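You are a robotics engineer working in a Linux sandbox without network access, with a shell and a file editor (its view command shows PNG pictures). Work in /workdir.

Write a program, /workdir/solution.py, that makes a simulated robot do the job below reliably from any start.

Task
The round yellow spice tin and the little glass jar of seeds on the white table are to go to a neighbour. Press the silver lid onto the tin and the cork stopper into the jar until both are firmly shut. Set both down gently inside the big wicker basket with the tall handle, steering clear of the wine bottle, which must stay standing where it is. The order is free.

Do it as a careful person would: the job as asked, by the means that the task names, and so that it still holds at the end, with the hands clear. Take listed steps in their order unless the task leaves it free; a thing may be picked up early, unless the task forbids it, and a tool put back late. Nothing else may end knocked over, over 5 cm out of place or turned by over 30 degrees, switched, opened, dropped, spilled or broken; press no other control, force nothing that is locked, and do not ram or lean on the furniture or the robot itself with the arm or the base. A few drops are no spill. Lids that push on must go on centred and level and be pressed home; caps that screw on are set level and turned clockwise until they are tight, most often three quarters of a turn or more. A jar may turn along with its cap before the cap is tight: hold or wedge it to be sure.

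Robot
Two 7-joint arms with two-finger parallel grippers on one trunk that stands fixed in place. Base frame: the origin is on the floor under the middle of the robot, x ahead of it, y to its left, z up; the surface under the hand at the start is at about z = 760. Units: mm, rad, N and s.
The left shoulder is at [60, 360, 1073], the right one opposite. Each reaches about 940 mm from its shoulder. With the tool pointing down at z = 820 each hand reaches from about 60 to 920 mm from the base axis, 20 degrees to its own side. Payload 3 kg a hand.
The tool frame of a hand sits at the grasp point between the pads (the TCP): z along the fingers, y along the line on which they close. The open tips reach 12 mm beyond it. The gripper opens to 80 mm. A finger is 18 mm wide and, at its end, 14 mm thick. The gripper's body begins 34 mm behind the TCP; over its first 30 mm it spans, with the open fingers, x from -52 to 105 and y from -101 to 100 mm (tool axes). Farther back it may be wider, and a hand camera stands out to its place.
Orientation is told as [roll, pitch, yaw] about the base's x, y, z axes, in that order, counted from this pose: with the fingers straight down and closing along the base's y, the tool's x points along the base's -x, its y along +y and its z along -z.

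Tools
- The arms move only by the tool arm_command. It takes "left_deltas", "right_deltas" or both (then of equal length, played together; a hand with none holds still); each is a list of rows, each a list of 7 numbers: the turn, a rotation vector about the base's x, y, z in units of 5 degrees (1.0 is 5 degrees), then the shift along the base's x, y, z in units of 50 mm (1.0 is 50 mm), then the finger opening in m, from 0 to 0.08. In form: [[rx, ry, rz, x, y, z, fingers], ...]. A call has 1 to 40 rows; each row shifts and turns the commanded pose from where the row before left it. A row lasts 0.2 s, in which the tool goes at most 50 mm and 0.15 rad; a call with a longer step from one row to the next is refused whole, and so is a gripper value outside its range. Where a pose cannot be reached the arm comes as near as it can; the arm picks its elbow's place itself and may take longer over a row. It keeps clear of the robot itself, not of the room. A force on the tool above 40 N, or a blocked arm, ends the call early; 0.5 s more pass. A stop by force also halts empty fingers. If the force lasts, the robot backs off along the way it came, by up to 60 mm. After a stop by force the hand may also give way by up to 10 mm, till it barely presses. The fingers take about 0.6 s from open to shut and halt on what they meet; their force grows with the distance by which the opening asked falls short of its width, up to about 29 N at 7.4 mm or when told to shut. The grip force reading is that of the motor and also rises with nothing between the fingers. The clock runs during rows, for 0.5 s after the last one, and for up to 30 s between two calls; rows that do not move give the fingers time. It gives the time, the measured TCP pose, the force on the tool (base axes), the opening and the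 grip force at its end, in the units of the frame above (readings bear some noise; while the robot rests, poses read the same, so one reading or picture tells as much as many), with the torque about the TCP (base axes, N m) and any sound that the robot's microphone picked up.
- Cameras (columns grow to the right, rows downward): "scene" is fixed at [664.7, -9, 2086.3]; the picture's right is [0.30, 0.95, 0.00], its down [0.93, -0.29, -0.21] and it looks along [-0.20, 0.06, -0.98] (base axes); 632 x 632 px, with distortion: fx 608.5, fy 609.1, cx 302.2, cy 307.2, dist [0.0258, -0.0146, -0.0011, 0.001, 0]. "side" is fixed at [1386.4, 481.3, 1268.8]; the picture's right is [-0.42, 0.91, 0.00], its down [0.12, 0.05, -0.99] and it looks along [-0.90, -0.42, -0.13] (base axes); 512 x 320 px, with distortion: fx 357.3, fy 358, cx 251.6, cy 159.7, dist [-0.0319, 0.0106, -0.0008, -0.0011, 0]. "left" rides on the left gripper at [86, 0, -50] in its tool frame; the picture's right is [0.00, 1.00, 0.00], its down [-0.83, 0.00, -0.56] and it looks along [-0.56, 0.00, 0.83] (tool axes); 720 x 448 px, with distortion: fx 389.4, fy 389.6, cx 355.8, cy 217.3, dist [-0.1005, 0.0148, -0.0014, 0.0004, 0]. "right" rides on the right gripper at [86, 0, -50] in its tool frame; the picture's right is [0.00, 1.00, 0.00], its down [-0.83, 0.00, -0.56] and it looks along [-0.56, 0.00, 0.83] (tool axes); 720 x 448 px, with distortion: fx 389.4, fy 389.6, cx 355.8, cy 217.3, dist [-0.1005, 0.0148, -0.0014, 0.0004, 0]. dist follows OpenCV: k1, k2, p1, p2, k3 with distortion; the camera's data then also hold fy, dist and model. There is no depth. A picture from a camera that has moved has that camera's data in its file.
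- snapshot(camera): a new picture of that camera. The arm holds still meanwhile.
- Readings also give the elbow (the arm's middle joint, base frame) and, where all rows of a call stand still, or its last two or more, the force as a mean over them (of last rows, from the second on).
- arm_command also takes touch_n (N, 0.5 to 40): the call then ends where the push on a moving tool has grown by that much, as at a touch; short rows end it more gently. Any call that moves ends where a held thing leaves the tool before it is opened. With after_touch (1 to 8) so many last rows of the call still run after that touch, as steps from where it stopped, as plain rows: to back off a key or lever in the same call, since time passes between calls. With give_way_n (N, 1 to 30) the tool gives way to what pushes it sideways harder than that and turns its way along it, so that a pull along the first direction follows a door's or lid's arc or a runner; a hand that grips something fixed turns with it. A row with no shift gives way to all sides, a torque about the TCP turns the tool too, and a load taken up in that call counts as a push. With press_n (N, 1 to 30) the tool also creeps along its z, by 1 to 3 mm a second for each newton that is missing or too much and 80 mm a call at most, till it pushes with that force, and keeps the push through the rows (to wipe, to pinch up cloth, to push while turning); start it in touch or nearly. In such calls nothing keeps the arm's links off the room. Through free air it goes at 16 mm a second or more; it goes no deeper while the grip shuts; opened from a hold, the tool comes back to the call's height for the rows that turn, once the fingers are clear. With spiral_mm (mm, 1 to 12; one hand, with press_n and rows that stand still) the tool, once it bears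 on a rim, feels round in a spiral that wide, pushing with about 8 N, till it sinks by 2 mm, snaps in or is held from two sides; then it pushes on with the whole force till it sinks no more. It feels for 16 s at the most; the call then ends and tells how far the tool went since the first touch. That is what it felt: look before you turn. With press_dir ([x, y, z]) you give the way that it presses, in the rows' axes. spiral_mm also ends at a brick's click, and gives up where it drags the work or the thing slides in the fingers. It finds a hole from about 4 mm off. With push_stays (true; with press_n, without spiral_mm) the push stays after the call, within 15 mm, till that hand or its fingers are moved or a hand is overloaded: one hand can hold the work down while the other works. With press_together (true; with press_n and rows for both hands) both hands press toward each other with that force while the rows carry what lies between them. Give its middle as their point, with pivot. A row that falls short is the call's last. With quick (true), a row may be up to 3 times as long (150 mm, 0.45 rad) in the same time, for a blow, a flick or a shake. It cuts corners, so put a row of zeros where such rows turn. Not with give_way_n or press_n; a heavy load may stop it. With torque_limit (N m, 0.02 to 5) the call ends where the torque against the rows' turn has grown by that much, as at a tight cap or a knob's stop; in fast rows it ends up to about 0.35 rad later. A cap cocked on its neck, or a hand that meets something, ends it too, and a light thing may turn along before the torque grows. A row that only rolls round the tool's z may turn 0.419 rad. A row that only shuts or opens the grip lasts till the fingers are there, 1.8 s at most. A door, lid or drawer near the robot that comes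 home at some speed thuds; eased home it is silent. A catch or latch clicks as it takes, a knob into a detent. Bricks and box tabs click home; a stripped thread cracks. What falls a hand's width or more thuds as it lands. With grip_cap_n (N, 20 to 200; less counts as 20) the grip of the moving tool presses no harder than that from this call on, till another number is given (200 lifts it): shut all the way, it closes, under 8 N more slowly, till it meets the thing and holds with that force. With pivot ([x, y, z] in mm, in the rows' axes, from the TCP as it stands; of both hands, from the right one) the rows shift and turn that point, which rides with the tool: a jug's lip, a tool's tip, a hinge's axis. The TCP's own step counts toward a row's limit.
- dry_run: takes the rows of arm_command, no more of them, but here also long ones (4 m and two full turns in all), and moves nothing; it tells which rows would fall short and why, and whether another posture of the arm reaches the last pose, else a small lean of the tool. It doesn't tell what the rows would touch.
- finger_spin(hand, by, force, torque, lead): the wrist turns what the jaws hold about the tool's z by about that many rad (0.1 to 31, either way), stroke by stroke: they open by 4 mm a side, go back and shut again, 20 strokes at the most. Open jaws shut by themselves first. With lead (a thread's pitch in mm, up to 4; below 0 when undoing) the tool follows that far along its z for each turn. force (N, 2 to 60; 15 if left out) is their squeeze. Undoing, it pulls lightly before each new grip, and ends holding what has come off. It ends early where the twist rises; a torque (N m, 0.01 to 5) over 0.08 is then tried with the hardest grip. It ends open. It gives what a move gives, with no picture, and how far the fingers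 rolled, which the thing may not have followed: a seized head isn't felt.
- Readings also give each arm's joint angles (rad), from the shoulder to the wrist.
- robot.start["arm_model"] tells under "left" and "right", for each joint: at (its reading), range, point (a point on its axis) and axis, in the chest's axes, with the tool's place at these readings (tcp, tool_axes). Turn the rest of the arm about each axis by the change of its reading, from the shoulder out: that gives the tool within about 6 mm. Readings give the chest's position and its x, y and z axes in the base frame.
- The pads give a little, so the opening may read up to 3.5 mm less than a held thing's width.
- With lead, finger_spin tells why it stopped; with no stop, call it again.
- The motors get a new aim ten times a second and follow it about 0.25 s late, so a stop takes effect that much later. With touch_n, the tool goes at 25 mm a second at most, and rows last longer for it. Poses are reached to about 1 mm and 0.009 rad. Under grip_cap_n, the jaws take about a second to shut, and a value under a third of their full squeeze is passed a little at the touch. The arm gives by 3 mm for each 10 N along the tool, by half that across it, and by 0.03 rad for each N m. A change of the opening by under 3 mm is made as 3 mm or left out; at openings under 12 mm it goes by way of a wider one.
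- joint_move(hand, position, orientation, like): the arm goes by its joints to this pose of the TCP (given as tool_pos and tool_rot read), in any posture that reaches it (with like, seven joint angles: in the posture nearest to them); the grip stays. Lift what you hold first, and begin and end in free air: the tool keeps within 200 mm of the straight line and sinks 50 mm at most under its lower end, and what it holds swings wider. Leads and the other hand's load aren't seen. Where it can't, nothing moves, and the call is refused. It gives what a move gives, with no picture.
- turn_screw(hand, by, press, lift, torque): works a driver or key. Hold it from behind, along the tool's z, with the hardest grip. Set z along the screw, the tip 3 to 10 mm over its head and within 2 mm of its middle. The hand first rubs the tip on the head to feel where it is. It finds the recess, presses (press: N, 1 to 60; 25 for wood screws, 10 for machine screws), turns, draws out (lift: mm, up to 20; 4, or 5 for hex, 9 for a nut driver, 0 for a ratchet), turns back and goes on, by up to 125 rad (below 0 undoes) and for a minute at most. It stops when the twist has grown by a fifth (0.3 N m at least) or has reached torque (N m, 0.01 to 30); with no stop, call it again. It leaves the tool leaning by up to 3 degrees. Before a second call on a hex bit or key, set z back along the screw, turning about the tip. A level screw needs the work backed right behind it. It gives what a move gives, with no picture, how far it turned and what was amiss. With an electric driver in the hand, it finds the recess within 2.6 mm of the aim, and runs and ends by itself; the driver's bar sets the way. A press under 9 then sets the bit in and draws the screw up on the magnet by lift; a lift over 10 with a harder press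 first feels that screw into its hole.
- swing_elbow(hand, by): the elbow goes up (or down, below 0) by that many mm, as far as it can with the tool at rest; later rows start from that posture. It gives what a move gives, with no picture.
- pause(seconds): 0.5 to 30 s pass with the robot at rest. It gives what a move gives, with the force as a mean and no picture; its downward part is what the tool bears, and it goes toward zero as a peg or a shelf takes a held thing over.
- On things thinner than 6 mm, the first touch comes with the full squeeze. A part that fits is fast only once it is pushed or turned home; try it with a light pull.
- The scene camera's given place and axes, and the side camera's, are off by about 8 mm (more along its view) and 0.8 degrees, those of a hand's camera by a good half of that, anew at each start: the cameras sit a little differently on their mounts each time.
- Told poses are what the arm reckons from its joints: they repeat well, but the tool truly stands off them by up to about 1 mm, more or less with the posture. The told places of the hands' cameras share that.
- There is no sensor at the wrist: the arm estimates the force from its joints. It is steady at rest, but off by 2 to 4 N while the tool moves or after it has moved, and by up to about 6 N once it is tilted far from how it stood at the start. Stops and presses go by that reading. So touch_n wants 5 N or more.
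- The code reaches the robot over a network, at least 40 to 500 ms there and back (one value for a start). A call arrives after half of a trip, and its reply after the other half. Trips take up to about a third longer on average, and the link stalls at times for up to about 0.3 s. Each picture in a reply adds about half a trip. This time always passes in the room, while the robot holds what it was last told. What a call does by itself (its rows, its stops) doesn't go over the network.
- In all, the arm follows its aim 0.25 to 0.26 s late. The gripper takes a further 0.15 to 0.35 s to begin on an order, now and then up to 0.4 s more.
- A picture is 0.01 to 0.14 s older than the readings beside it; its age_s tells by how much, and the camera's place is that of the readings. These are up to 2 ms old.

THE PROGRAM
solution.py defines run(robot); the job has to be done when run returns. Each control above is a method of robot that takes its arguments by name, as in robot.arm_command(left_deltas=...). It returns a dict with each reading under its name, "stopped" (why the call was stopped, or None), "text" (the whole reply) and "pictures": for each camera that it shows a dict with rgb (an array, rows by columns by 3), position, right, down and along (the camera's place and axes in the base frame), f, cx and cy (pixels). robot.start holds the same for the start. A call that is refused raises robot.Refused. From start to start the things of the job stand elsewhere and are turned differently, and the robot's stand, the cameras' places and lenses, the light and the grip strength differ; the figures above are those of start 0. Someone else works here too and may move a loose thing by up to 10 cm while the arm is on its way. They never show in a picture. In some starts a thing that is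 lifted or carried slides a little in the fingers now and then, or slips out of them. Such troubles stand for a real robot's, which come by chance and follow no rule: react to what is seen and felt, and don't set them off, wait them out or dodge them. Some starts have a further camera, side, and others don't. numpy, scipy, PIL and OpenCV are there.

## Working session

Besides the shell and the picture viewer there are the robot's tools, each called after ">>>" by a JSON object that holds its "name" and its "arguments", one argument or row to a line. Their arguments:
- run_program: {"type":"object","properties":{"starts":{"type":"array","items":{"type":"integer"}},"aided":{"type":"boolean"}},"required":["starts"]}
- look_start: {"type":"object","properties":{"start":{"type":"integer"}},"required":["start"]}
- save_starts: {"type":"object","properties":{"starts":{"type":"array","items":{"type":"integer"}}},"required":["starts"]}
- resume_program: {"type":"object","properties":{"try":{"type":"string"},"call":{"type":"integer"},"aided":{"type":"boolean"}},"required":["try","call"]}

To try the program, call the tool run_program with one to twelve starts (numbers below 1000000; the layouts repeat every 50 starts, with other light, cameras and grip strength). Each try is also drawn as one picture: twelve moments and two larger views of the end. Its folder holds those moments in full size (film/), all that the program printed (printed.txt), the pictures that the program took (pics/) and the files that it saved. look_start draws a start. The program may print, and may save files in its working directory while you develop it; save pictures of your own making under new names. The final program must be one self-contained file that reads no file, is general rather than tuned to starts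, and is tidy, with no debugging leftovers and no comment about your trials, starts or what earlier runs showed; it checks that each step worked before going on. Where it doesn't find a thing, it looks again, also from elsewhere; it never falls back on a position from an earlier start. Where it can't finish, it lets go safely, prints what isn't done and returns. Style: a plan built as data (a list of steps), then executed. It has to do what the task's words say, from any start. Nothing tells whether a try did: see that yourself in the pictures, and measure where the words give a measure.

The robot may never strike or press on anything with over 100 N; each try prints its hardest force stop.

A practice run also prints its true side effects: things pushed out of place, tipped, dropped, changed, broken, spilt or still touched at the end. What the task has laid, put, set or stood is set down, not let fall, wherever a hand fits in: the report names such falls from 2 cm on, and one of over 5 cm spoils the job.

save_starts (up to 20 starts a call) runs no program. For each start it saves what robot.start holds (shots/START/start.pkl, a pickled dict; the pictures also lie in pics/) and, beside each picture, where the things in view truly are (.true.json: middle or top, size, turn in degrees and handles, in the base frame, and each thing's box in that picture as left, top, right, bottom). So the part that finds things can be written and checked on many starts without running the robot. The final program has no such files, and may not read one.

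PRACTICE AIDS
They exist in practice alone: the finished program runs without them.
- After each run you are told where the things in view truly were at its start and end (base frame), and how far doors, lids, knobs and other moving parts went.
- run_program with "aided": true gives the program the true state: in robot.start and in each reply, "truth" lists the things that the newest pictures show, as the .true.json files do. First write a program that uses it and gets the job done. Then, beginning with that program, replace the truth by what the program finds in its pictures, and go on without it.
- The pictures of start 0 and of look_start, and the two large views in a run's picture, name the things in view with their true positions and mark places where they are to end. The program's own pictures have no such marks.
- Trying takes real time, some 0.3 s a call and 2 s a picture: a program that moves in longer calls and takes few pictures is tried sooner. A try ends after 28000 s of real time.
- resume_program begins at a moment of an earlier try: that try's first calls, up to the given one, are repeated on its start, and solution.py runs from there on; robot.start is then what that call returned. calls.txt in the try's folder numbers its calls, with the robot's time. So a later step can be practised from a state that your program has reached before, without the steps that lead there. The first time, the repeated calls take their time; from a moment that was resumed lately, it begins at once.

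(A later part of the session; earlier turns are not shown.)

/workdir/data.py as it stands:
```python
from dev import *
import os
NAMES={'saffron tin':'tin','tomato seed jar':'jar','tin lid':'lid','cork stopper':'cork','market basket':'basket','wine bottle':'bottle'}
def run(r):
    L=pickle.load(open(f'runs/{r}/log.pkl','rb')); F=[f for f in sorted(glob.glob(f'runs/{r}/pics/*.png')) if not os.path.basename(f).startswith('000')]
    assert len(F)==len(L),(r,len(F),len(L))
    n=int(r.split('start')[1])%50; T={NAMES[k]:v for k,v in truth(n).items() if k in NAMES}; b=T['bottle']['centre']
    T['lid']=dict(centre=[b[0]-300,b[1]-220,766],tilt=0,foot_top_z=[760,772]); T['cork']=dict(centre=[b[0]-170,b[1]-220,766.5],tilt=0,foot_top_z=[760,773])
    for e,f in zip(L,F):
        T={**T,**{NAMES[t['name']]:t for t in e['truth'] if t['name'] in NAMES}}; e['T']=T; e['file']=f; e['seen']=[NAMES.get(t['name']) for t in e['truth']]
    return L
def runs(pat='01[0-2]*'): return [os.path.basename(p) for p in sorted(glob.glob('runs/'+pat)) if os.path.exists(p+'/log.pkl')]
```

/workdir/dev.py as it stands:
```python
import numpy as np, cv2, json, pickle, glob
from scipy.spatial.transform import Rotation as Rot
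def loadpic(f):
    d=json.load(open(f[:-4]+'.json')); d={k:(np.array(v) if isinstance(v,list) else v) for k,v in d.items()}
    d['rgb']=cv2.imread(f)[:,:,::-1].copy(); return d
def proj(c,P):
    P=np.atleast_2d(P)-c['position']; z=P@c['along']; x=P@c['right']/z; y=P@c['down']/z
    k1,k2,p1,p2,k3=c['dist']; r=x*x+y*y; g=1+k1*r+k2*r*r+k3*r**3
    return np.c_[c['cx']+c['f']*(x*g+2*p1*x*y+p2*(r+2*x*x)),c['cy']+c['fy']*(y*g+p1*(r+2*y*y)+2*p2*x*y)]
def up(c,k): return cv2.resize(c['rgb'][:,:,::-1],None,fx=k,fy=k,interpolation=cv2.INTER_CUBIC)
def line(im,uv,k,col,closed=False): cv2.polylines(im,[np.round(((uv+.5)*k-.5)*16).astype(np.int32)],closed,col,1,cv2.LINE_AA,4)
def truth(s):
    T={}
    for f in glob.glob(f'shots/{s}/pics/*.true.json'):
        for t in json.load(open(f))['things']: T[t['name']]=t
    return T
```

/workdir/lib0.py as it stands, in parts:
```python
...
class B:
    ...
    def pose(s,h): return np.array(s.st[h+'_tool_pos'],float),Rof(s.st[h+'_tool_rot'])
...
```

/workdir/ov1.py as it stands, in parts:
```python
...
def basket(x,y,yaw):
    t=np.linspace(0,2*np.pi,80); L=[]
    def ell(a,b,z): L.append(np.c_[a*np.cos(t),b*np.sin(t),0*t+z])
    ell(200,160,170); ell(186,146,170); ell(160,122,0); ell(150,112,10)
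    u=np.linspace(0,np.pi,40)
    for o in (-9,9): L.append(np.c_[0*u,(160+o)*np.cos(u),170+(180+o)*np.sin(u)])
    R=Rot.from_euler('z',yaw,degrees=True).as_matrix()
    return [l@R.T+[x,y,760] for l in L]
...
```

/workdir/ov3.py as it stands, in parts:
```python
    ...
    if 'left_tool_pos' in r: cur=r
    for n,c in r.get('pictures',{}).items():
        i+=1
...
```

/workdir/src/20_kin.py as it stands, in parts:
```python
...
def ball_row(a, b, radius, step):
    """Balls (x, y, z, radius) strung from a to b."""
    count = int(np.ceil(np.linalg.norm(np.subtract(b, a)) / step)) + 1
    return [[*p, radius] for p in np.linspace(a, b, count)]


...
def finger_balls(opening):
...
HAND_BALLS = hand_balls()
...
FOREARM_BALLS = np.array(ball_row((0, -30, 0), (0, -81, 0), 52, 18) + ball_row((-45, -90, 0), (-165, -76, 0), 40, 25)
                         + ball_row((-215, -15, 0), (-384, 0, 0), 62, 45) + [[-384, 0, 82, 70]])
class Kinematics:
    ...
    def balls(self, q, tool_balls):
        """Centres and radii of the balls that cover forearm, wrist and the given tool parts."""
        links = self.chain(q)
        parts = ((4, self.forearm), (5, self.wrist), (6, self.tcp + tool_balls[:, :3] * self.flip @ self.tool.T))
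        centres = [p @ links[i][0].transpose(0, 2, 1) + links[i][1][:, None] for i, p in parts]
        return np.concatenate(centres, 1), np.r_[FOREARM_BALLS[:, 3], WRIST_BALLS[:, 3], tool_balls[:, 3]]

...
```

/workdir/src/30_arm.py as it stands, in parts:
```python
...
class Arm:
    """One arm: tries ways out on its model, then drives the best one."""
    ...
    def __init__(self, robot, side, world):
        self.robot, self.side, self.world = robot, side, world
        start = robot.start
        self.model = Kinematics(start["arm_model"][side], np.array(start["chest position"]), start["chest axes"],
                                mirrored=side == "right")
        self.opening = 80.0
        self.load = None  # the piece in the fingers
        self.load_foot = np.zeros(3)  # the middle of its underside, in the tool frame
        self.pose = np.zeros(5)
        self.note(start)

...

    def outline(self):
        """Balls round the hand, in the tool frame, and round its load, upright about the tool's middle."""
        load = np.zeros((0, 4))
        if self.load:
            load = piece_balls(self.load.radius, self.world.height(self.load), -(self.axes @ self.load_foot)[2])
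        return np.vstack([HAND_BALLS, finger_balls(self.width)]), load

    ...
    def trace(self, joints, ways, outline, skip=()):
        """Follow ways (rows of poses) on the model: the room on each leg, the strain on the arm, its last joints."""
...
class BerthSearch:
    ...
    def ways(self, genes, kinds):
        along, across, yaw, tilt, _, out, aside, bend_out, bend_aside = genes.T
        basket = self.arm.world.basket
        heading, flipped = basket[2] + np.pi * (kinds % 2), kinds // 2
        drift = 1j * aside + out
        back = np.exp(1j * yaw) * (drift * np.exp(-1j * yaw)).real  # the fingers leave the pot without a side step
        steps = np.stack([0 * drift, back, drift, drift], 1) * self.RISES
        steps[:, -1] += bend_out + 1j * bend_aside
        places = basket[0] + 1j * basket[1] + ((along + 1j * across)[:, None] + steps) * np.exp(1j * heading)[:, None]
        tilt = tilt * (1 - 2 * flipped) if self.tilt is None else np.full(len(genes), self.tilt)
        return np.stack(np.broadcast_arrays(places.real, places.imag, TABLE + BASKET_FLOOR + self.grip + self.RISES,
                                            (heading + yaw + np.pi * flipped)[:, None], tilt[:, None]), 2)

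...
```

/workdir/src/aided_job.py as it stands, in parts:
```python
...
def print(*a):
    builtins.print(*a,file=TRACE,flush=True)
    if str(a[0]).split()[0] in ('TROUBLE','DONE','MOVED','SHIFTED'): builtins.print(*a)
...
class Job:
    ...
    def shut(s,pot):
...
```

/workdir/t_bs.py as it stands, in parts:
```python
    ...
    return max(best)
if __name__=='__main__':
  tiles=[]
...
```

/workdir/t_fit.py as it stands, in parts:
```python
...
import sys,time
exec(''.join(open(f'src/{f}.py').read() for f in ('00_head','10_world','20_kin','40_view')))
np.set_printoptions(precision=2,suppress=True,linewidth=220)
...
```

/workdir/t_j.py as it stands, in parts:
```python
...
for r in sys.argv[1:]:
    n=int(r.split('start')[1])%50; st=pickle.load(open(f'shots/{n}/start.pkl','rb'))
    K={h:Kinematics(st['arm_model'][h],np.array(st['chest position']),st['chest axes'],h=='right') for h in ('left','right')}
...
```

View /workdir/v/m.png

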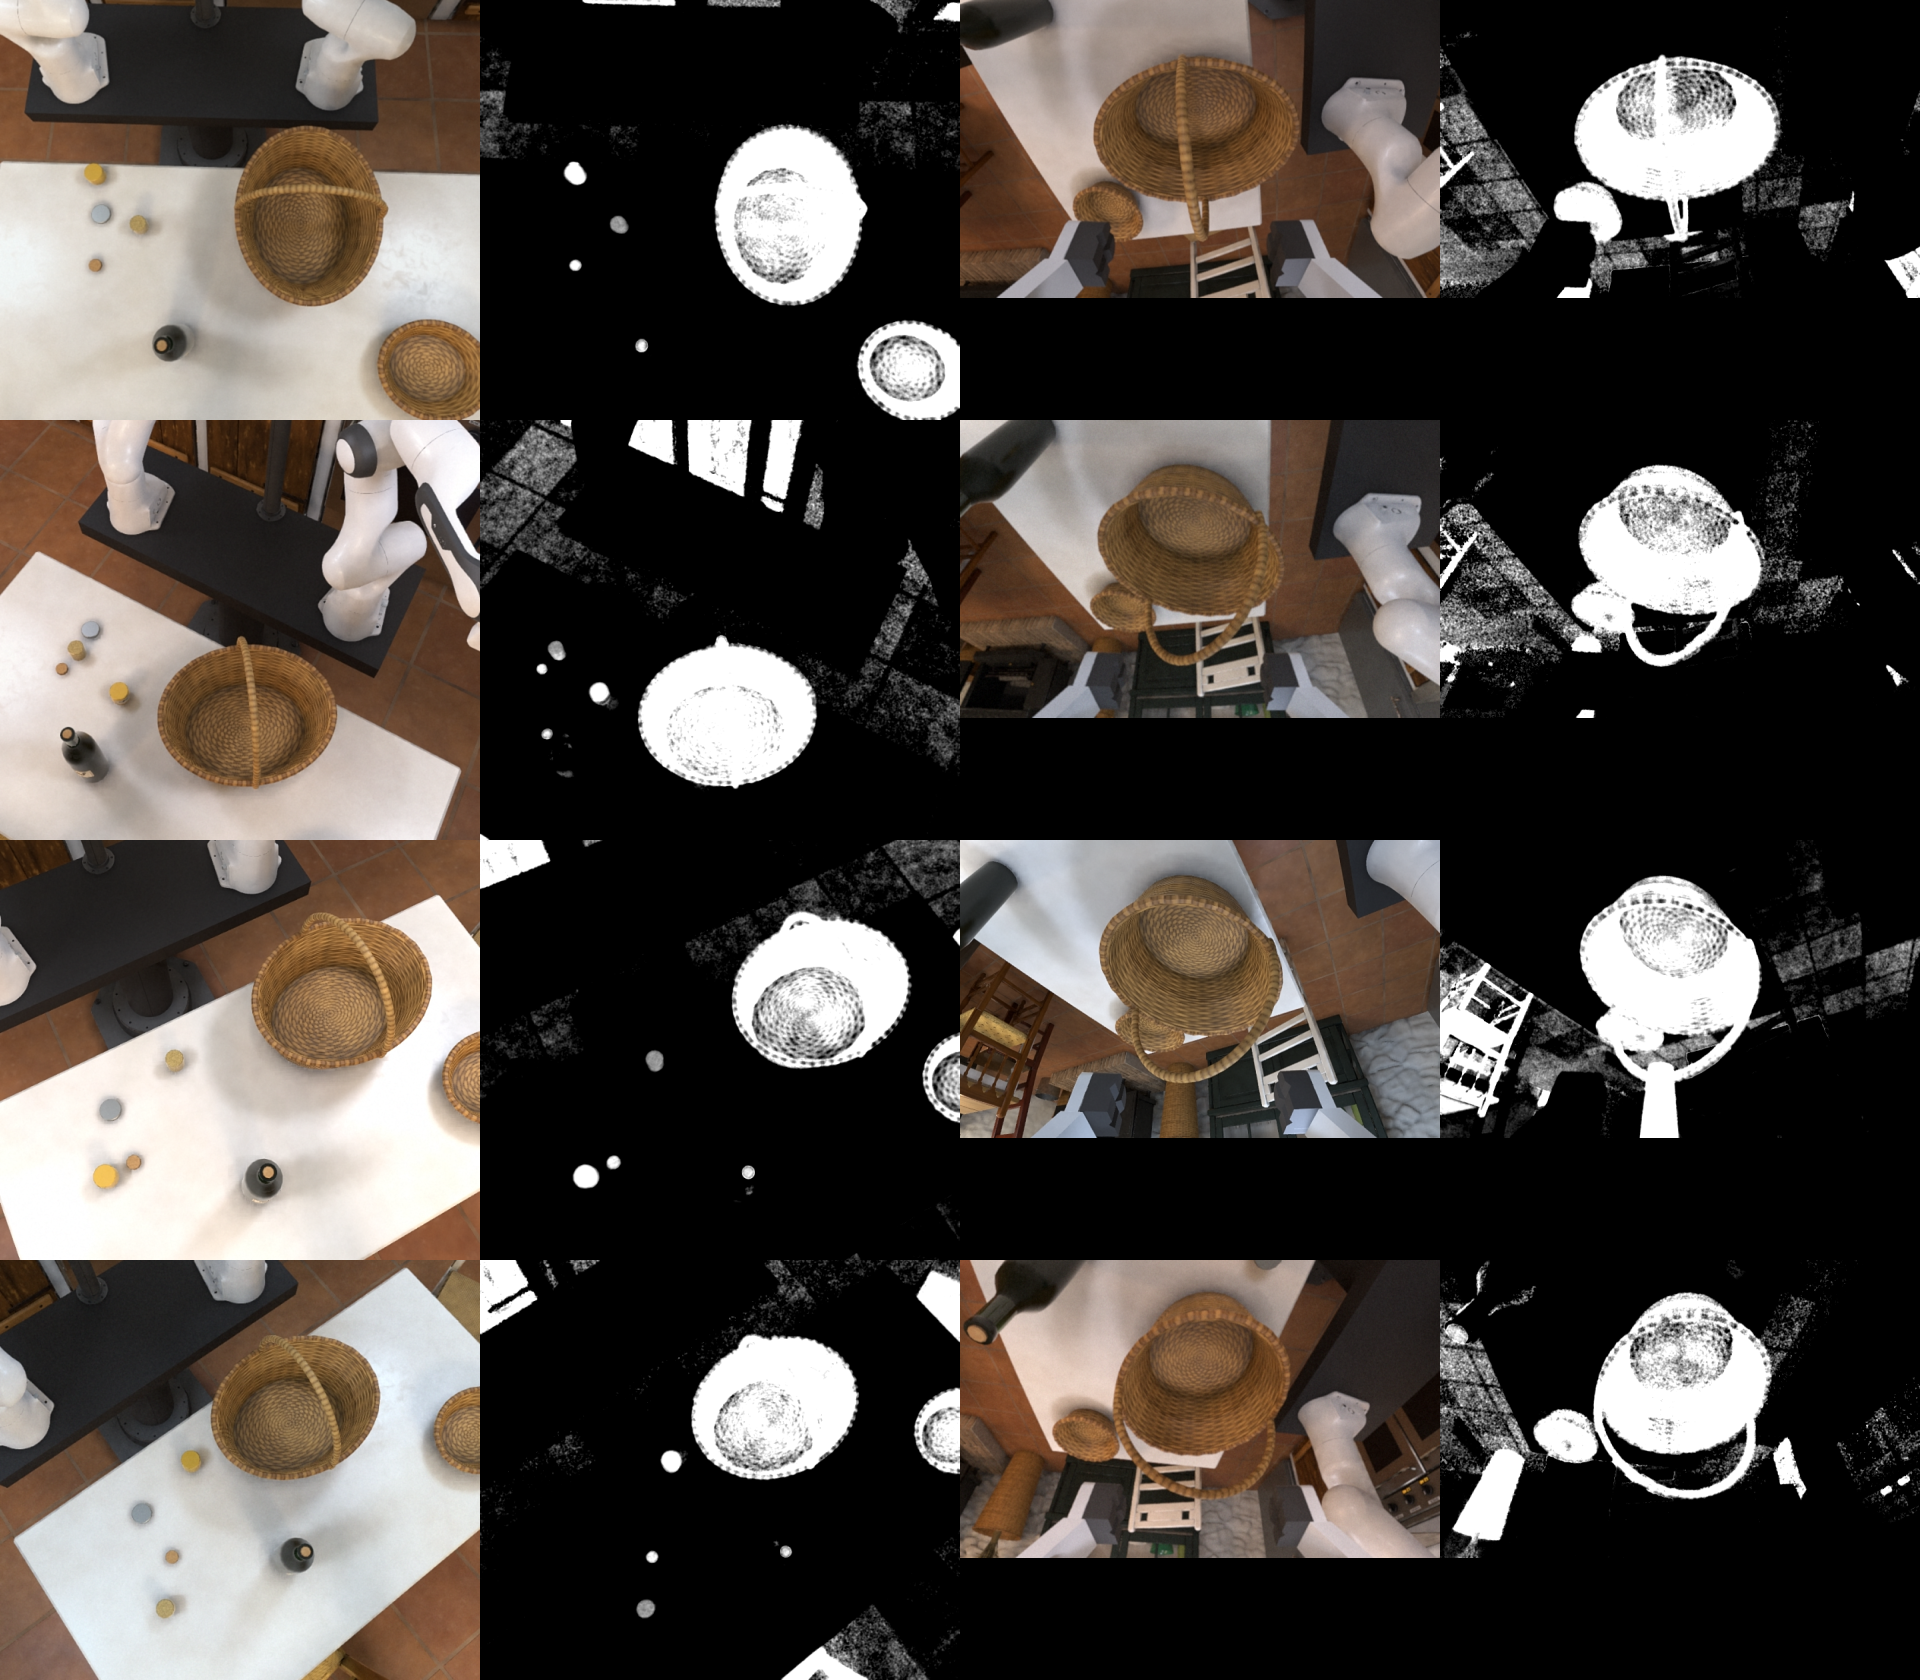

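```bash
cd /workdir && mkdir -p old && cp -r src old/src_aided && cat > src/00_head.py <<'E'
"""Shut the spice tin and the seed jar and set both down in the tall-handled basket.

Lengths are in mm, angles in rad, forces in N; places are in the robot's base frame.
A hand's pose is (x, y, z, yaw, tilt), the tilt being about the line on which the fingers close.
A tone is (lightness, redness, yellowness) on a log scale, counted from the white of the table.
"""
import copy
import itertools
from dataclasses import dataclass

import cv2
import numpy as np
from scipy import ndimage
from scipy.spatial.transform import Rotation

TABLE = 760.0
SAFE_HEIGHT = TABLE + 470  # from here up a hand and its load are clear of handle and bottle
UP = np.array([0.0, 0.0, 1.0])
FINGERS_DOWN = np.diag([-1.0, 1.0, -1.0])
CAMERA_PLACE = np.array([86.0, 0.0, -50.0])
CAMERA_ALONG = np.array([-0.56, 0.0, 0.83])
YAWS = np.radians(np.arange(0, 360, 20))


@dataclass(frozen=True)
class Thing:
    """Something on the table, with the range of its tone."""
    name: str
    radius: float
    height: float
    least_tone: tuple = ()
    most_tone: tuple = ()


TIN = Thing("tin", 24.0, 44.0, (-0.9, 0.12, 0.42), (0.0, 0.22, 0.9))
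JAR = Thing("jar", 21.0, 45.0, (-0.9, 0.06, 0.18), (0.0, 0.14, 0.38))
LID = Thing("lid", 25.0, 12.0, (-0.9, -0.1, -0.1), (0.3, 0.06, 0.1))
CORK = Thing("cork", 16.0, 13.0, (-0.9, 0.18, 0.26), (-0.1, 0.26, 0.37))
BOTTLE = Thing("bottle", 37.0, 302.0, (-2.5, -0.12, -0.08), (-0.9, 0.06, 0.14))
BASKET = Thing("basket", 200.0, 160.0)
PIECES = (TIN, JAR, LID, CORK)
THINGS = (*PIECES, BOTTLE, BASKET)
CAP_OF = {TIN: LID, JAR: CORK}

BOTTLE_SHOULDER, BOTTLE_NECK = 225.0, 16.0
BASKET_FOOT, BASKET_RIM = np.array([156.0, 121.0]), np.array([193.0, 153.0])  # half axes of the wall
BASKET_FLOOR, RIM_RADIUS = 13.0, 8.0
HANDLE_ROOT, HANDLE_ARCH, HANDLE_RADIUS = 130.0, np.array([160.0, 220.0]), 9.5

CAP_GRIP, POT_GRIP = 16.0, 37.0  # how high above its foot a piece is taken
RELEASE = 15.0  # how much wider than a piece the fingers open to let it go


class Trouble(Exception):
    """A step did not go as it should."""


def unit(v):
    return v / np.linalg.norm(v, axis=-1, keepdims=True)


def turn(rotvec):
    return Rotation.from_rotvec(rotvec).as_matrix()


def wrap(angle):
    return (angle + np.pi) % (2 * np.pi) - np.pi


def heading(v):
    return np.arctan2(v[1], v[0])


def spot(xy, height):
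    """The point at a height over a place on the table."""
    return np.array([xy[0], xy[1], TABLE + height])


def grid(xs, ys, z=0.0):
    return np.stack(np.meshgrid(xs, ys, z), -1)[:, :, 0]


def axes_of(pose):
    """The tool's axes for one pose or many."""
    return Rotation.from_euler("ZY", np.asarray(pose)[..., 3:5]).as_matrix() @ FINGERS_DOWN


def raised(pose, by):
    return np.asarray(pose) + [0, 0, by, 0, 0]


def travel(shift):
    """The length of a change of pose, turns counted in."""
    return np.linalg.norm(shift * [1, 1, 1, 150, 250], axis=-1)
E
cat > src/10_world.py <<'E'


# ---------------------------------------------------------------- what stands on the table

def oval_distance(x, y, a, b):
    """Signed distance from an ellipse with the half axes a and b."""
    level = np.sqrt((x / a) ** 2 + (y / b) ** 2)
    slope = np.sqrt((x / a ** 2) ** 2 + (y / b ** 2) ** 2) + 1e-9
    return np.where(level > 0.2, level * (level - 1) / slope, -0.8 * np.minimum(a, b))


def post_distance(points, xy, radius, top):
    """Distance from an upright cylinder that ends at the height top."""
    aside = np.sqrt((points[..., 0] - xy[0]) ** 2 + (points[..., 1] - xy[1]) ** 2) - radius
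    above = points[..., 2] - top
    return np.sqrt(np.maximum(aside, 0) ** 2 + np.maximum(above, 0) ** 2) + np.minimum(np.maximum(aside, above), 0)


def basket_distance(u, v, z):
    """Distance from the basket's wall and handle, for points given along, across and above it."""
    share = np.clip(z / BASKET.height, 0, 1)
    a, b = (foot + (rim - foot) * share for foot, rim in zip(BASKET_FOOT, BASKET_RIM))
    wall = np.sqrt(oval_distance(u, v, a, b) ** 2 + np.maximum(z - BASKET.height, 0) ** 2) - RIM_RADIUS + 3 * (1 - share)
    arch = oval_distance(v, np.maximum(z - HANDLE_ROOT, 0), *HANDLE_ARCH)
    handle = np.sqrt(u ** 2 + arch ** 2 + np.minimum(z - HANDLE_ROOT, 0) ** 2) - HANDLE_RADIUS
    return np.minimum(wall, handle)


def lathe(*rings):
    """Points on a convex body of (radius or half axes, height) rings."""
    round_ = np.linspace(0, 2 * np.pi, 48, endpoint=False)
    circle = np.c_[np.cos(round_), np.sin(round_)]
    return np.vstack([np.c_[circle * radius, np.full(48, height)] for radius, height in rings])


def drum(radius, height, bevel):
    return lathe((radius - bevel, 0), (radius, bevel), (radius, height - bevel), (radius - bevel, height))


# What the cameras see of each thing, as convex parts.
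SHAPES = {TIN: [drum(23.4, 44, 1)], JAR: [drum(20.5, 45, 1)], LID: [drum(24.6, 12, 2)], CORK: [drum(15.7, 13, 2)],
          BOTTLE: [lathe((36, 0), (36, 185), (28, 210), (15, 228)), lathe((14.5, 225), (14.5, BOTTLE.height))],
          BASKET: [lathe((BASKET_FOOT + 8, 0), *[(BASKET_RIM + 5 + 9 * np.cos(a), BASKET.height + 9 * np.sin(a))
                                                 for a in np.linspace(-1.2, 1.6, 5)])]}


class World:
    """Where things are, as last seen or set down."""

    def __init__(self):
        self.foot = {}  # thing -> the middle of its underside
        self.frame = dict.fromkeys(THINGS, np.eye(3))  # thing -> its axes, z leading from there to its top
        self.shut = set()

    def parts(self, thing):
        return (thing, CAP_OF[thing]) if thing in self.shut else (thing,)

    def height(self, thing):
        return sum(part.height for part in self.parts(thing))

    def shape(self, thing):
        return [cloud + UP * thing.height * i for i, part in enumerate(self.parts(thing)) for cloud in SHAPES[part]]

    def middle(self, thing):
        return self.foot[thing] + self.frame[thing][:, 2] * self.height(thing) / 2

    def upright(self, thing):
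        return self.frame[thing][2, 2] > 0.9

    def from_basket(self, points):
        """The points' coordinates along, across and above the basket."""
        return np.moveaxis((points - self.foot[BASKET]) @ self.frame[BASKET], -1, 0)

    def in_basket(self, points, margin=0.0):
        return oval_distance(*self.from_basket(points)[:2], *BASKET_FOOT) < margin

    def distance(self, points, skip=()):
        """How far the points are from everything but the pieces to skip."""
        near = np.minimum.reduce([
            basket_distance(*self.from_basket(points)),
            post_distance(points, self.foot[BOTTLE], BOTTLE.radius, TABLE + BOTTLE_SHOULDER),
            post_distance(points, self.foot[BOTTLE], BOTTLE_NECK, TABLE + BOTTLE.height)])
        low = points[..., 2] < TABLE + 170
        lows = points[low]
        for piece in PIECES:
            if piece in self.foot and piece not in skip:
                half, middle = self.height(piece) / 2, self.middle(piece)
                lying = abs(self.frame[piece][2, 2]) < 0.9
                radius, top = (np.hypot(piece.radius, half), piece.radius) if lying else (piece.radius, half)
                credit = 6.0 if self.in_basket(middle) else 10.0  # pieces are known more closely than the basket
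                near[low] = np.minimum(near[low], post_distance(lows, middle, radius + 1, middle[2] + top) + credit)
        return near
E
cat > src/40_view.py <<'E'


# ---------------------------------------------------------------- finding shapes in a picture

@dataclass
class Match:
    """A shape fitted to the edges in a picture."""
    foot: np.ndarray
    frame: np.ndarray
    middle: np.ndarray  # of the visible outline
    support: float  # the share of the visible outline that lies on an edge
    visible: float  # the share of the outline that is in view
    on_white: float  # the share of it that has the table's white beside it
    size: float  # how large it looks, as a share of how large it should at its height
    score: float = 0.0


def doubled(normals):
    """Directions with their angles doubled, so that opposite ones agree."""
    return np.c_[normals[:, 0] ** 2 - normals[:, 1] ** 2, 2 * normals[:, 0] * normals[:, 1]]


class View:
    """One picture and where it was taken from."""

    def __init__(self, picture, mount):
        self.picture, self.mount = picture, mount
        self.told_axes = np.array([picture[name] for name in ("right", "down", "along")], float)
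        self.remount()
        rgb = np.log(cv2.GaussianBlur(picture["rgb"].astype(np.float32), (0, 0), 0.7) + 16)
        tones = rgb @ np.float32([[1 / 3, 1, 0], [1 / 3, -1, 1], [1 / 3, 0, -1]])
        self.open = np.zeros(rgb.shape[:2], np.uint8)
        self.open[3:-3, 3:-3] = 1
        pixels = self.project(grid(np.arange(380, 860, 6), np.arange(-430, 330, 6), TABLE))
        table = self.sample(tones, pixels[self.shows(pixels)])
        pale = table[(np.abs(table[:, 1] - 0.04) < 0.14) & (np.abs(table[:, 2] - 0.02) < 0.12) & (table[:, 0] > 4.5)]
        self.set_tones(tones - (np.median(pale, 0) if len(pale) > 50 else np.float32([5.3, 0.04, 0.02])), 0.02)

    def set_tones(self, tones, faint):
        dx, dy = (cv2.Sobel(tones, -1, *way, scale=1 / 8) for way in ((1, 0), (0, 1)))
        xx, yy, xy = (dx * dx).sum(2), (dy * dy).sum(2), (dx * dy).sum(2)
        self.grain = np.dstack([xx - yy, 2 * xy]) / (xx + yy + faint ** 2)[..., None]  # edge directions, doubled
        self.tones, self.blurred = tones, {}

    def wicker(self):
        """The same view, showing only how much each pixel is coloured like wicker."""
        _, red, yellow = np.moveaxis(self.tones, 2, 0)
        share = np.clip(np.minimum(yellow - 0.75 * red - 0.04, red - 0.04) / 0.12, 0, 1)
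        share = cv2.morphologyEx(cv2.medianBlur(share, 3), cv2.MORPH_CLOSE, np.ones((7, 7)))
        view = copy.copy(self)
        view.set_tones(np.dstack([cv2.GaussianBlur(share, (0, 0), 1.2) ** 2] * 3), 0.1)
        return view

    def remount(self):
        """Apply the camera's error of place and turn, which is given in its own axes."""
        self.position = self.picture["position"] + self.mount[:3] @ self.told_axes
        self.axes = turn(self.mount[3:]).T @ self.told_axes

    def project(self, points):
        seen = (points - self.position) @ self.axes.T
        depth = np.maximum(seen[..., 2], 1.0)
        x, y = np.clip(seen[..., 0] / depth, -1.6, 1.6), np.clip(seen[..., 1] / depth, -1.6, 1.6)
        k1, k2, p1, p2, k3 = self.picture.get("dist", np.zeros(5))
        r = x * x + y * y
        gain = 1 + r * (k1 + r * (k2 + r * k3))
        x, y = x * gain + 2 * p1 * x * y + p2 * (r + 2 * x * x), y * gain + p1 * (r + 2 * y * y) + 2 * p2 * x * y
        return np.stack([self.picture["cx"] + self.picture["f"] * x,
                         self.picture["cy"] + self.picture.get("fy", self.picture["f"]) * y], -1)

    def depth(self, points):
        return (points - self.position) @ self.axes[2]

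    def scale(self, point):
        """Pixels to the mm at a point."""
        return self.picture["f"] / max(self.depth(point), 40.0)

    @staticmethod
    def sample(image, pixels):
        flat = pixels.reshape(-1, 2).astype(np.float32)
        padded = np.resize(flat, (len(flat) // 1000 + 1, 1000, 2))
        values = cv2.remap(image, padded, None, cv2.INTER_LINEAR).reshape(-1, *image.shape[2:])
        return values[:len(flat)].reshape(pixels.shape[:-1] + image.shape[2:])

    def shows(self, pixels):
        return self.sample(self.open, pixels) > 0

    def hide(self, points, margin=1):
        """Leave out the part of the picture that a convex body covers."""
        ahead = points[self.depth(points) > 10]
        if len(ahead):
            hull = cv2.convexHull(self.project(ahead).round().astype(np.int32))
            cv2.polylines(cv2.fillConvexPoly(self.open, hull, 0), [hull], True, 0, 2 * margin)
            self.blurred = {}

    def outline(self, shape, foot, frame, count):
        """Points along the silhouette of a shape and their outward normals in the picture."""
        clouds = [foot + part @ frame.T for part in shape]
        flats = [self.project(cloud).astype(np.float32) for cloud in clouds]
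        hulls = [cv2.convexHull(flat, returnPoints=False)[:, 0] for flat in flats]
        step = sum(cv2.arcLength(flat[hull], True) for flat, hull in zip(flats, hulls)) / count + 1e-6
        front = np.argmin([np.linalg.norm(cloud.mean(0) - self.position) for cloud in clouds])
        points, normals = [], []
        for i, (cloud, flat, hull) in enumerate(zip(clouds, flats, hulls)):
            sides = flat[np.roll(hull, -1)] - flat[hull]
            ends = np.r_[0, np.cumsum(np.linalg.norm(sides, axis=1) + 1e-6)]
            share, side = np.modf(np.interp(np.arange(0, ends[-1], step), ends, np.arange(len(ends))))
            side = side.astype(int) % len(hull)
            on = cloud[hull[side]] + share[:, None] * (cloud[np.roll(hull, -1)[side]] - cloud[hull[side]])
            free = [i == front or cv2.pointPolygonTest(flats[front][hulls[front]], tuple(pixel), False) < 0
                    for pixel in self.project(on)]
            points.append(on[free])
            normals.append(unit(sides[side][free] @ [[0, -1], [1, 0]] + 1e-9))
        return np.vstack(points), np.vstack(normals)

    def share_shown(self, shape, foot, frame):
        if self.depth(foot + np.vstack(shape) @ frame.T).min() < 20:
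            return 0.0
        return self.shows(self.project(self.outline(shape, foot, frame, 44)[0])).mean()

    def scan(self, shape, foot, frame, reach, step):
        """How well the silhouette lies on edges at each place of a square grid round foot: places, scores."""
        points, normals = self.outline(shape, foot, frame, 44)
        ticks = np.arange(-np.ceil(reach / step), np.ceil(reach / step) + 1) * step
        shifts = grid(ticks, ticks)
        blur = max(round(0.45 * step * self.scale(foot)), 1)
        if blur not in self.blurred:
            self.blurred[blur] = cv2.GaussianBlur(self.grain, (0, 0), blur) * self.open[..., None] * np.float32(blur ** 0.5)
        grain = self.sample(self.blurred[blur], self.project(points + shifts[:, :, None]))
        return foot + shifts, (grain * doubled(normals)).sum(3).mean(2)

    def peaks(self, shape, middle, frame, reach, step):
        """The places within reach of a point, at its height, where the silhouette lies on edges: (score, place)."""
        tiles = int(np.ceil(reach / (20 * step)))
        ticks, corners = (2 * np.arange(tiles) + 1 - tiles) * reach / tiles, np.array([-1, 0, 1]) * reach / tiles
        found = []
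        for foot in middle + grid(ticks, ticks).reshape(-1, 3):
            probes = foot + np.vstack([grid(corners, corners).reshape(-1, 3), shape[0][::8] @ frame.T])
            if self.shows(self.project(probes)).any() and self.depth(probes).min() > 20:
                places, scores = self.scan(shape, foot, frame, reach / tiles, step)
                tops = (scores == ndimage.maximum_filter(scores, 7)) & (scores > 0.08)
                found += zip(scores[tops], places[tops])
        return found

    def fit(self, shape, foot, frame, reach, turns=(0, 0, 0)):
        """Draw a shape onto the edges within reach of it, with that spread of its turns; it keeps its height."""
        start, start_frame, scale = foot, frame, self.scale(foot)
        motion, freedom = np.zeros(6), np.r_[[min(20 / scale, 20)] * 3, turns]
        for span in np.maximum(reach * scale * np.array([1, 1, 0.7, 0.5, 0.35, 0.25, 0.25]), [3, 3, 2.5, 2.5, 2, 2, 2]):
            points, normals = self.outline(shape, foot, frame, 120)
            pixels = self.project(points)
            offsets, strength = self.edges(pixels, normals, span)
            nudges = [*np.eye(3)[:, None], *(np.cross(axis, points - foot) / 100 for axis in np.eye(3))]
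            jac = np.stack([((self.project(points + n) - pixels) * normals).sum(1) for n in nudges], 1)
            jac *= [1, 1, 1, 100, 100, 100] * freedom
            step = np.zeros(6)
            for _ in range(4):
                weight = strength / (1 + ((offsets - jac @ step) / (0.3 * span + 0.3)) ** 2) ** 2 / 8
                step = np.linalg.solve((jac.T * weight) @ jac + np.eye(6), (jac.T * weight) @ offsets - motion)
            motion += step
            foot, frame = start + (motion * freedom)[:3], turn((motion * freedom)[3:]) @ start_frame
        points, normals = self.outline(shape, foot, frame, 120)
        pixels = self.project(points)
        shown, strength = self.shows(pixels), self.edges(pixels, normals, 1.5 + 0.3 * scale)[1]
        beside = self.sample(self.tones, pixels + (2 + 3 * scale) * normals)
        white = (beside[:, 0] > -0.9) & (np.abs(beside[:, 1:]).max(1) < 0.05 - 0.22 * np.minimum(beside[:, 0], -0.3))
        count, ray = max(shown.sum(), 1), points.mean(0) - self.position
        size = 1 + (start[2] - foot[2]) / min(ray[2], -1.0)
        return Match(foot + (size - 1) * ray, frame, self.position + size * ray, strength.sum() / count, shown.mean(),
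                     (white & shown).sum() / count, size)

    def edges(self, pixels, normals, span):
        """The offset along each normal to the clearest edge that runs across it, and how clear that is (0 to 1)."""
        ticks = np.arange(-np.ceil(2 * span) - 1, np.ceil(2 * span) + 2) / 2
        lines = pixels[:, None] + ticks[:, None] * normals[:, None]
        tangents = normals[:, None, ::-1] * [1, -1]
        tones = np.mean([self.sample(self.tones, lines + k * tangents) for k in (-1.5, 0, 1.5)], 0)
        slope = np.pad(np.linalg.norm(tones[:, 2:] - tones[:, :-2], axis=2), ((0, 0), (1, 1)), mode="edge")
        peak = (slope[:, 1:-1] > slope[:, :-2]) & (slope[:, 1:-1] > slope[:, 2:])
        best = (peak * np.sqrt(slope[:, 1:-1]) * (1 - 0.5 * (ticks[1:-1] / ticks[-1]) ** 2)).argmax(1) + 1
        before, top, after = (slope[np.arange(len(pixels)), best + k] for k in (-1, 0, 1))
        offsets = ticks[best] + np.clip(0.25 * (after - before) / (2 * top - before - after + 1e-9), -0.5, 0.5)
        found = pixels + offsets[:, None] * normals
        clear = np.clip((self.sample(self.grain, found) * doubled(normals)).sum(1) * 1.5, 0, 1)
        return offsets, clear * peak.any(1) * self.shows(found) * self.shows(pixels)

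    def tones_of(self, shape, foot, frame):
        """The median tone of each part of a shape; None where too little of it shows."""
        clouds = [foot + part @ frame.T for part in shape]
        front = min(clouds, key=lambda cloud: np.linalg.norm(cloud.mean(0) - self.position))
        cover, tones = cv2.convexHull(self.project(front).astype(np.float32)), []
        for cloud in clouds:
            middle = cloud.mean(0)
            pixels = self.project(np.vstack([middle + (cloud[::5] - middle) * share for share in (0.3, 0.55, 0.8)]))
            free = self.shows(pixels) & [cloud is front or cv2.pointPolygonTest(cover, tuple(p), True) < -2 for p in pixels]
            tones.append(np.median(self.sample(self.tones, pixels[free]), 0) if free.mean() > 0.2 else None)
        return tones
E
cat > src/50_eyes.py <<'E'


# ---------------------------------------------------------------- keeping track of things

class Eyes:
    """Keeps the world up to date from the cameras; a Kalman filter also learns how each sits on its mount."""

    MOUNT_SPREAD = {"scene": [7, 7, 12, 0.012, 0.012, 0.012], "left": [3, 3, 4, 0.006, 0.006, 0.006],
                    "right": [3, 3, 4, 0.006, 0.006, 0.006]}
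    LEAST_SCORE = 0.45
    TABLE_MIDDLE, TABLE_REACH = (650.0, 0.0), 600.0

    def __init__(self, robot, world, arms):
        self.robot, self.world, self.arms = robot, world, arms
        self.mounts = np.zeros((3, 6))
        self.doubt = np.diag(np.r_[np.ravel(list(self.MOUNT_SPREAD.values())), np.full(2 * len(THINGS), 100)] ** 2)

    def look(self, camera, wanted=()):
        """Take a picture, update the world from it and return what it shows: thing -> match."""
        world, seen, missing = self.world, {}, [thing for thing in wanted if thing not in self.world.foot]
        view = self.view(camera)
        for arm in self.arms:
            if arm.load and arm.side == camera:
                seen.update(self.look_at_load(view, arm))
        if BASKET in missing:
            missing.remove(BASKET)
            seen.update(self.search(view, camera, [BASKET]))
        for thing in sorted(world.foot, key=lambda t: self.distance(view, t)):
            shown = view.share_shown(world.shape(thing), world.foot[thing], world.frame[thing])
            if shown > 0.5 and thing not in seen:
                reach = min(8 + 3 * np.sqrt(np.trace(self.expected(view, camera, thing, world.middle(thing))[1])), 40)
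                matches = self.matches(view, thing, [(world.foot[thing], world.frame[thing])], reach)
                if matches:
                    seen[thing] = self.record(view, camera, thing, matches[0])
            if thing not in seen and (shown > 0.75 or thing in wanted):
                missing.append(thing)
            if thing is BASKET and thing in missing:
                missing.remove(BASKET)
                seen.update(self.search(view, camera, [BASKET]))
            if thing not in missing:
                self.hide(view, thing)
        for group in ([BOTTLE], PIECES):
            seen.update(self.search(view, camera, [thing for thing in group if thing in missing]))
        return seen

    def view(self, camera):
        """A new picture, with the robot left out."""
        view = View(self.robot.snapshot(camera=camera)["pictures"][camera], self.mounts[list(self.MOUNT_SPREAD).index(camera)])
        for arm in self.arms:
            for cloud in arm.finger_blocks() if arm.side == camera else arm.bulk():
                view.hide(cloud)
        return view

    def distance(self, view, thing):
        """How far a thing is from the camera; the basket counts as lying behind what is in it."""
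        world = self.world
        inside = thing is not BASKET and BASKET in world.foot and world.in_basket(world.foot[thing])
        return np.linalg.norm(world.middle(thing) - view.position) - 300 * inside

    def hide(self, view, thing):
        for part in self.world.shape(thing):
            view.hide(self.world.foot[thing] + part @ self.world.frame[thing].T, 3)

    def look_at_load(self, view, arm):
        """See how the piece in the fingers sits, and leave it out of the picture."""
        shape, (foot, frame) = self.world.shape(arm.load), arm.load_place()
        matches = self.matches(view, arm.load, [(foot, frame)], 8, held=True)
        for part in shape:
            view.hide((matches[0].foot if matches else foot) + part @ frame.T, 4)
        return {arm.load: match for match in matches[:1]}

    # -- matching

    def matches(self, view, thing, stances, reach, count=2, held=False):
        """The likely matches for a thing within reach of the stances (foot, frame), the best first."""
        shape, step = self.world.shape(thing), {BASKET: 12.0, BOTTLE: 6.0}.get(thing, 3.0)
        view = view.wicker() if thing is BASKET else view
        peaks = [(*peak, frame) for foot, frame in stances for peak in view.peaks(shape, foot, frame, reach, step)]
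        matches = []
        for _, foot, frame in sorted(peaks, key=lambda peak: -peak[0])[:count]:
            turning = thing is BASKET or abs(frame[2, 2]) < 0.9
            match = view.fit(shape, foot, frame, 1.2 * step, (0, 0, 0.15 * turning))
            match.score = self.rate(view, thing, match, held)
            matches += [match] * (match.score > self.LEAST_SCORE)
        return sorted(matches, key=lambda match: -match.score)

    def rate(self, view, thing, match, held):
        """How much a match looks like the thing, from 0 to 1."""
        tones = view.tones_of(self.world.shape(thing), match.foot, match.frame)
        if thing is BASKET:
            odd = 99.0 if tones[0] is None or tones[0][0] < 0.4 else 0.0
        else:
            odd = sum(np.sum(((tone - np.clip(tone, part.least_tone, part.most_tone)) / [0.2, 0.06, 0.08]) ** 2)
                      for part, tone in zip(self.world.parts(thing), tones) if tone is not None)
        on_table = thing is not BASKET and not held and match.middle[2] < TABLE + 200 and not (
            BASKET in self.world.foot and self.world.in_basket(match.middle))
        setting = 0.4 + 0.6 * min(match.on_white / 0.7, 1) if on_table else 1.0
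        return match.support * setting * min(match.visible / 0.6, 1) ** 2 / (1 + odd + ((match.size - 1) / 0.12) ** 4)

    def search(self, view, camera, things):
        """Look widely for things that are not where they were, giving each place to the one it suits best."""
        world, options = self.world, []
        for thing in things:
            known = thing in world.foot
            foot = spot(world.foot[thing] if known else self.TABLE_MIDDLE, 0)
            frames = [turn(UP * yaw) for yaw in np.arange(12) * np.pi / 12] if thing is BASKET else [np.eye(3)]
            stances = [(foot, frame) for frame in frames] if world.upright(thing) else [(world.foot[thing], world.frame[thing])]
            options.append([None, *self.matches(view, thing, stances, 130 if known else self.TABLE_REACH, 4 if known else 10)[:3]])

        def worth(choice):
            taken = [match for match in choice if match]
            clash = any(np.linalg.norm((a.middle - b.middle)[:2]) < 28 for a, b in itertools.combinations(taken, 2))
            return -1 if clash else sum(match.score for match in taken)

        found = {thing: match for thing, match in zip(things, max(itertools.product(*options), key=worth)) if match}
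        for thing, match in found.items():
            self.record(view, camera, thing, match)
            if thing is not BASKET:
                self.hide(view, thing)
        return found

    # -- filtering

    @staticmethod
    def slot(thing):
        return slice(18 + 2 * THINGS.index(thing), 20 + 2 * THINGS.index(thing))

    def forget(self, thing):
        """Let go of what is known about a thing's exact place, as it may have been moved."""
        slot = self.slot(thing)
        self.doubt[slot, :] = self.doubt[:, slot] = 0
        self.doubt[slot, slot] = np.eye(2) * 100 ** 2

    def expected(self, view, camera, thing, point, sureness=1.0):
        """How the place seen for a thing depends on the unknowns, and its covariance."""
        ray, first = point - view.position, 6 * list(self.MOUNT_SPREAD).index(camera)
        flatten = np.c_[np.eye(2), -ray[:2] / min(ray[2], -1.0)]
        link = np.zeros((2, len(self.doubt)))
        link[:, first:first + 6] = -flatten @ np.r_[view.axes, np.cross(view.axes, ray)].T
        link[:, self.slot(thing)] = np.eye(2)
        noise = np.hypot(0.6 + thing.radius / 100 + thing.height / 200, 0.4 / view.scale(point)) / sureness
        return link, link @ self.doubt @ link.T + noise ** 2 * flatten @ flatten.T

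    def record(self, view, camera, thing, match):
        """Work a match into the places of all things and the cameras' mounts."""
        world, sureness = self.world, min(match.support * match.visible + 0.1, 1) ** 3
        before = world.foot.get(thing, match.foot)
        surprise = (match.foot - before)[:2]
        link, spread = self.expected(view, camera, thing, match.middle, sureness)
        moved = thing not in world.foot or surprise @ np.linalg.solve(spread, surprise) > 25
        if moved:
            self.forget(thing)
            before, surprise = match.foot, np.zeros(2)
            link, spread = self.expected(view, camera, thing, match.middle, sureness)
        if moved or sureness > 0.6:
            world.frame[thing] = match.frame
        gain = self.doubt @ link.T @ np.linalg.inv(spread)
        change, world.foot[thing] = gain @ surprise, before
        self.doubt -= gain @ spread @ gain.T
        self.mounts += change[:18].reshape(3, 6)
        for other in world.foot:
            world.foot[other] = world.foot[other] + np.r_[change[self.slot(other)], 0]
        view.remount()
        return match
E
cat > t_ey.py <<'E'
from data import *
import sys,time
exec(''.join(open(f'src/{f}.py').read() for f in ('00_head','10_world','20_kin','30_arm','40_view','50_eyes')))
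np.set_printoptions(precision=1,suppress=True,linewidth=220)
P={p.name:p for p in THINGS}
class Fake:
    def __init__(s,n): s.start=pickle.load(open(f'shots/{n}/start.pkl','rb'))
    def snapshot(s,camera): return {'pictures':{camera:loadpic(s.file)}}
def true_foot(e,p):
    t=e['T'][p.name]; return np.array(t['centre'])-UP*(180 if p is BASKET else p.height/2)
def replay(r,hook):
    rb=Fake(int(r.split('start')[1])%50); w=World(); arms={k:Arm(rb,k,w) for k in('left','right')}; ey=Eyes(rb,w,list(arms.values())); held=None
    for e in run(r):
        rb.file=e['file']; tag=e['tag'].split()
        if tag[0] in('trouble','lying'): break
        for k,q in zip(('left','right'),e['joints']): arms[k].joints=np.array(q)
        a=arms.get(e['cam'])
        if a:
            a.pose=np.r_[e['tcp'],0,0]; a.axes=e['axes']; a.width=e['width']; now=P.get(e['load'])
            if now and not a.load: a.load=now; a.load_foot=a.axes.T@(w.foot.pop(now)-a.pose[:3]); a.load_foot[1]=0; a.load_frame=a.axes.T@w.frame[now]; ey.forget(now)
            if a.load and not now:
                if a.load in CAP_OF: w.foot[a.load]=true_foot(e,a.load)+[2,2,0]
                a.load=None
        for n in e['shut']:
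            if P[n] not in w.shut: w.shut.add(P[n]); ey.forget(P[n])
        t0=time.time(); seen=ey.look(e['cam'],THINGS if tag[0]=='scene' else ()); hook(e,w,ey,seen,time.time()-t0,a)
    return w,ey
def show(e,w,ey,seen,dt,a):
    s=''
    for p in THINGS:
        if p in seen: s+=' %s %.2f %s'%(p.name,seen[p].score,((w.foot[p] if p in w.foot else seen[p].foot)-true_foot(e,p))[:2])
    if BASKET in seen: s+=' yaw %.1f size %.3f'%(np.degrees(wrap(2*(heading(w.frame[BASKET][:,0])-np.radians(e['T']['basket']['yaw'])))/2),seen[BASKET].size)
    print(e['file'][-13:-4],e['tag'],'%.1fs'%dt,s)
if __name__=='__main__':
    for r in sys.argv[1:]:
        print(r); w,ey=replay(r,show); print(ey.mounts*[1,1,1,1000,1000,1000])
E
python - <<'E'
s=open('/workdir/src/30_arm.py').read()
s=s.replace('''        self.load_foot = np.zeros(3)  # the middle of its underside, in the tool frame
''','''        self.load_foot, self.load_frame = np.zeros(3), np.eye(3)  # how it sits, in the tool frame
''')
s=s.replace('''    def outline(self):''','''    def load_place(self):
        return self.pose[:3] + self.axes @ self.load_foot, self.axes @ self.load_frame

    def finger_blocks(self):
        """Convex bodies round the fingers, for leaving them out of the hand's pictures."""
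        profiles = ((10, ((-1, 13), (15, 13), (-1, -10), (18, -10))), (12, ((4, -8), (20, -8), (4, -34), (30, -34))))
        return [self.pose[:3] + np.array([[x, side * (self.width / 2 + y), z] for x in (-half, half) for y, z in corners])
                @ self.axes.T for side in (-1, 1) for half, corners in profiles]

    def bulk(self):
        """Convex bodies round the whole arm, for leaving it out of other pictures."""
        centres, radii = self.model.balls(self.joints[None], np.vstack([HAND_BALLS, finger_balls(self.width), [0, 0, 20, 35]]))
        upper = np.array(ball_row(self.model.points[1], centres[0, len(FOREARM_BALLS) - 1], 85, 60))
        ball = lathe((0.6, -0.8), (1, -0.2), (1, 0.2), (0.6, 0.8))[::4]
        return [centre + (radius + 8) * ball for centre, radius in zip([*centres[0], *upper[:, :3]], [*radii, *upper[:, 3]])]

    def outline(self):''')
s=s.replace('''        basket = self.arm.world.basket
        heading, flipped = basket[2] + np.pi * (kinds % 2), kinds // 2''','''        basket = self.arm.world.foot[BASKET]
        facing, flipped = heading(self.arm.world.frame[BASKET][:, 0]) + np.pi * (kinds % 2), kinds // 2''').replace('np.exp(1j * heading)','np.exp(1j * facing)').replace('(heading + yaw','(facing + yaw')
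open('/workdir/src/30_arm.py','w').write(s)
E
python t_ey.py 012_start8
```

```text
012_start8Traceback (most recent call last):
  File "/workdir/t_ey.py", line 36, in <module>
    print(r); w,ey=replay(r,show); print(ey.mounts*[1,1,1,1000,1000,1000])
                   ~~~~~~^^^^^^^^
  File "/workdir/t_ey.py", line 26, in replay
    t0=time.time(); seen=ey.look(e['cam'],THINGS if tag[0]=='scene' else ()); hook(e,w,ey,seen,time.time()-t0,a)
                         ~~~~~~~^^^^^^^^^^^^^^^^^^^^^^^^^^^^^^^^^^^^^^^^^^^^
  File "<string>", line 812, in look
  File "<string>", line 893, in search
  File "<string>", line 869, in matches
TypeError: can't multiply sequence by non-int of type 'numpy.bool'
```

```bash
cd /workdir && python - <<'E'
s=open('src/50_eyes.py').read()
s=s.replace('''            matches += [match] * (match.score > self.LEAST_SCORE)
        return sorted(matches, key=lambda match: -match.score)''','''            matches.append(match)
        return sorted((match for match in matches if match.score > self.LEAST_SCORE), key=lambda match: -match.score)''')
open('src/50_eyes.py','w').write(s)
E
python t_ey.py 012_start8
```

```text
012_start8
004_scene scene 2.8s  tin 0.92 [ -5.5 -13. ] jar 0.86 [ -9.4 -11.4] lid 0.94 [ -7.4 -12.3] cork 1.00 [ -8.5 -12.7] bottle 0.83 [ -9.  -14.3] basket 0.55 [ -5.5 -21.1] yaw -2.8 size 0.971
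007_right calib 0.1s  tin 0.86 [ 2.2 -2.9] jar 0.98 [-3.2 -2.2] lid 0.98 [ 0.5 -1.5] cork 0.99 [-1.5 -2.5]
011_right calib 0.1s  tin 0.97 [ 2.6 -1.4] jar 0.78 [-2.5 -0.8] lid 0.99 [0.7 0. ] cork 1.00 [-1.  -0.9]
015_right calib 0.1s  tin 0.95 [ 3. -1.] jar 1.00 [-1.9 -1.1] lid 0.84 [1.1 0.8] cork 1.00 [-0.4 -0.8]
019_right hover lid 0.1s  lid 0.82 [0.8 0.5] cork 1.00 [-0.3 -1. ]
023_right near lid 0.1s  lid 0.78 [0.9 0.4]
026_right gripped lid 0.1s  lid 0.70 [ 0.8 -0.6]
033_right caphover tin 0.1s  tin 0.99 [ 1.5 -0.6] lid 0.90 [ 0.6 -0.1]
037_right align tin 0.1s  tin 0.99 [ 1.4 -0.6]
045_right shut tin 0.1s  tin 0.97 [0.2 0.7]
050_right hover cork 0.1s  cork 1.00 [-0.2 -0.7]
053_right near cork 0.1s  cork 1.00 [-0.2 -0.6]
057_right gripped cork 0.1s  cork 0.98 [-0.3 -0.4]
062_right caphover jar 0.1s  jar 0.92 [-0.4 -0.6] cork 1.00 [ 0.6 -0.2]
067_right align jar 0.1s  jar 0.98 [-0.3 -0.6] cork 0.96 [ 0.  -0.3]
073_right shut jar 0.1s  jar 0.96 [-0.5  0.1]
077_right basket 0.1s  bottle 0.63 [-0.5 -2. ] basket 0.56 [ 0.9 -4.3] yaw -2.8 size 0.982
082_right hover tin 0.1s  tin 0.93 [-0.1  0.5]
086_right near tin 0.1s  tin 0.82 [-0.2  0.5]
089_right gripped tin 0.1s  tin 0.62 [-0.6  1.8]
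097_right entry tin 0.1s  tin 0.64 [0.1 1.6]
098_scene entry tin 0.1s  jar 0.87 [-0.5 -0.3] bottle 0.79 [-1.  -1.6] basket 0.53 [ 0.1 -5.5] yaw -2.8 size 0.997
101_right low tin 0.1s 
107_right released tin 0.1s  tin 0.49 [0.2 0.4]
109_right stowed tin 0.1s  tin 0.52 [-0.1  0.1] basket 0.46 [ 0.1 -5.6] yaw -2.8 size 0.970
114_right hover jar 0.1s  jar 0.94 [-0.6 -0.3]
118_right near jar 0.1s  jar 0.97 [-0.6 -0.3]
121_right gripped jar 0.1s  jar 0.74 [ 0.3 -0.5]
129_right entry jar 0.1s  jar 0.58 [-0.3 -0.4]
130_scene entry jar 0.1s  tin 0.97 [ 0.  -0.3] bottle 0.80 [-0.8 -1.1] basket 0.59 [-0.5 -5.8] yaw -2.8 size 0.993
133_right low jar 0.1s  tin 0.96 [ 0.1 -0.5] jar 0.53 [ 0. -1.]
139_right released jar 0.1s  tin 0.98 [ 0.2 -0.6] jar 0.88 [-0.5 -1.3]
141_right stowed jar 0.1s  jar 0.61 [-0.5 -1.3]
146_scene end 0.2s  tin 0.88 [ 0.1 -0.6] jar 0.89 [ 0.1 -1.2] bottle 0.80 [-1.  -0.5] basket 0.78 [-0.5 -3.9] yaw -0.8 size 0.978
[[  1.9  -0.8 -11.6   2.5   9.8  -6.2]
 [  0.    0.    0.    0.    0.    0. ]
 [  0.2  -1.1  -4.2  -4.8  -1.2  -9.2]]
```

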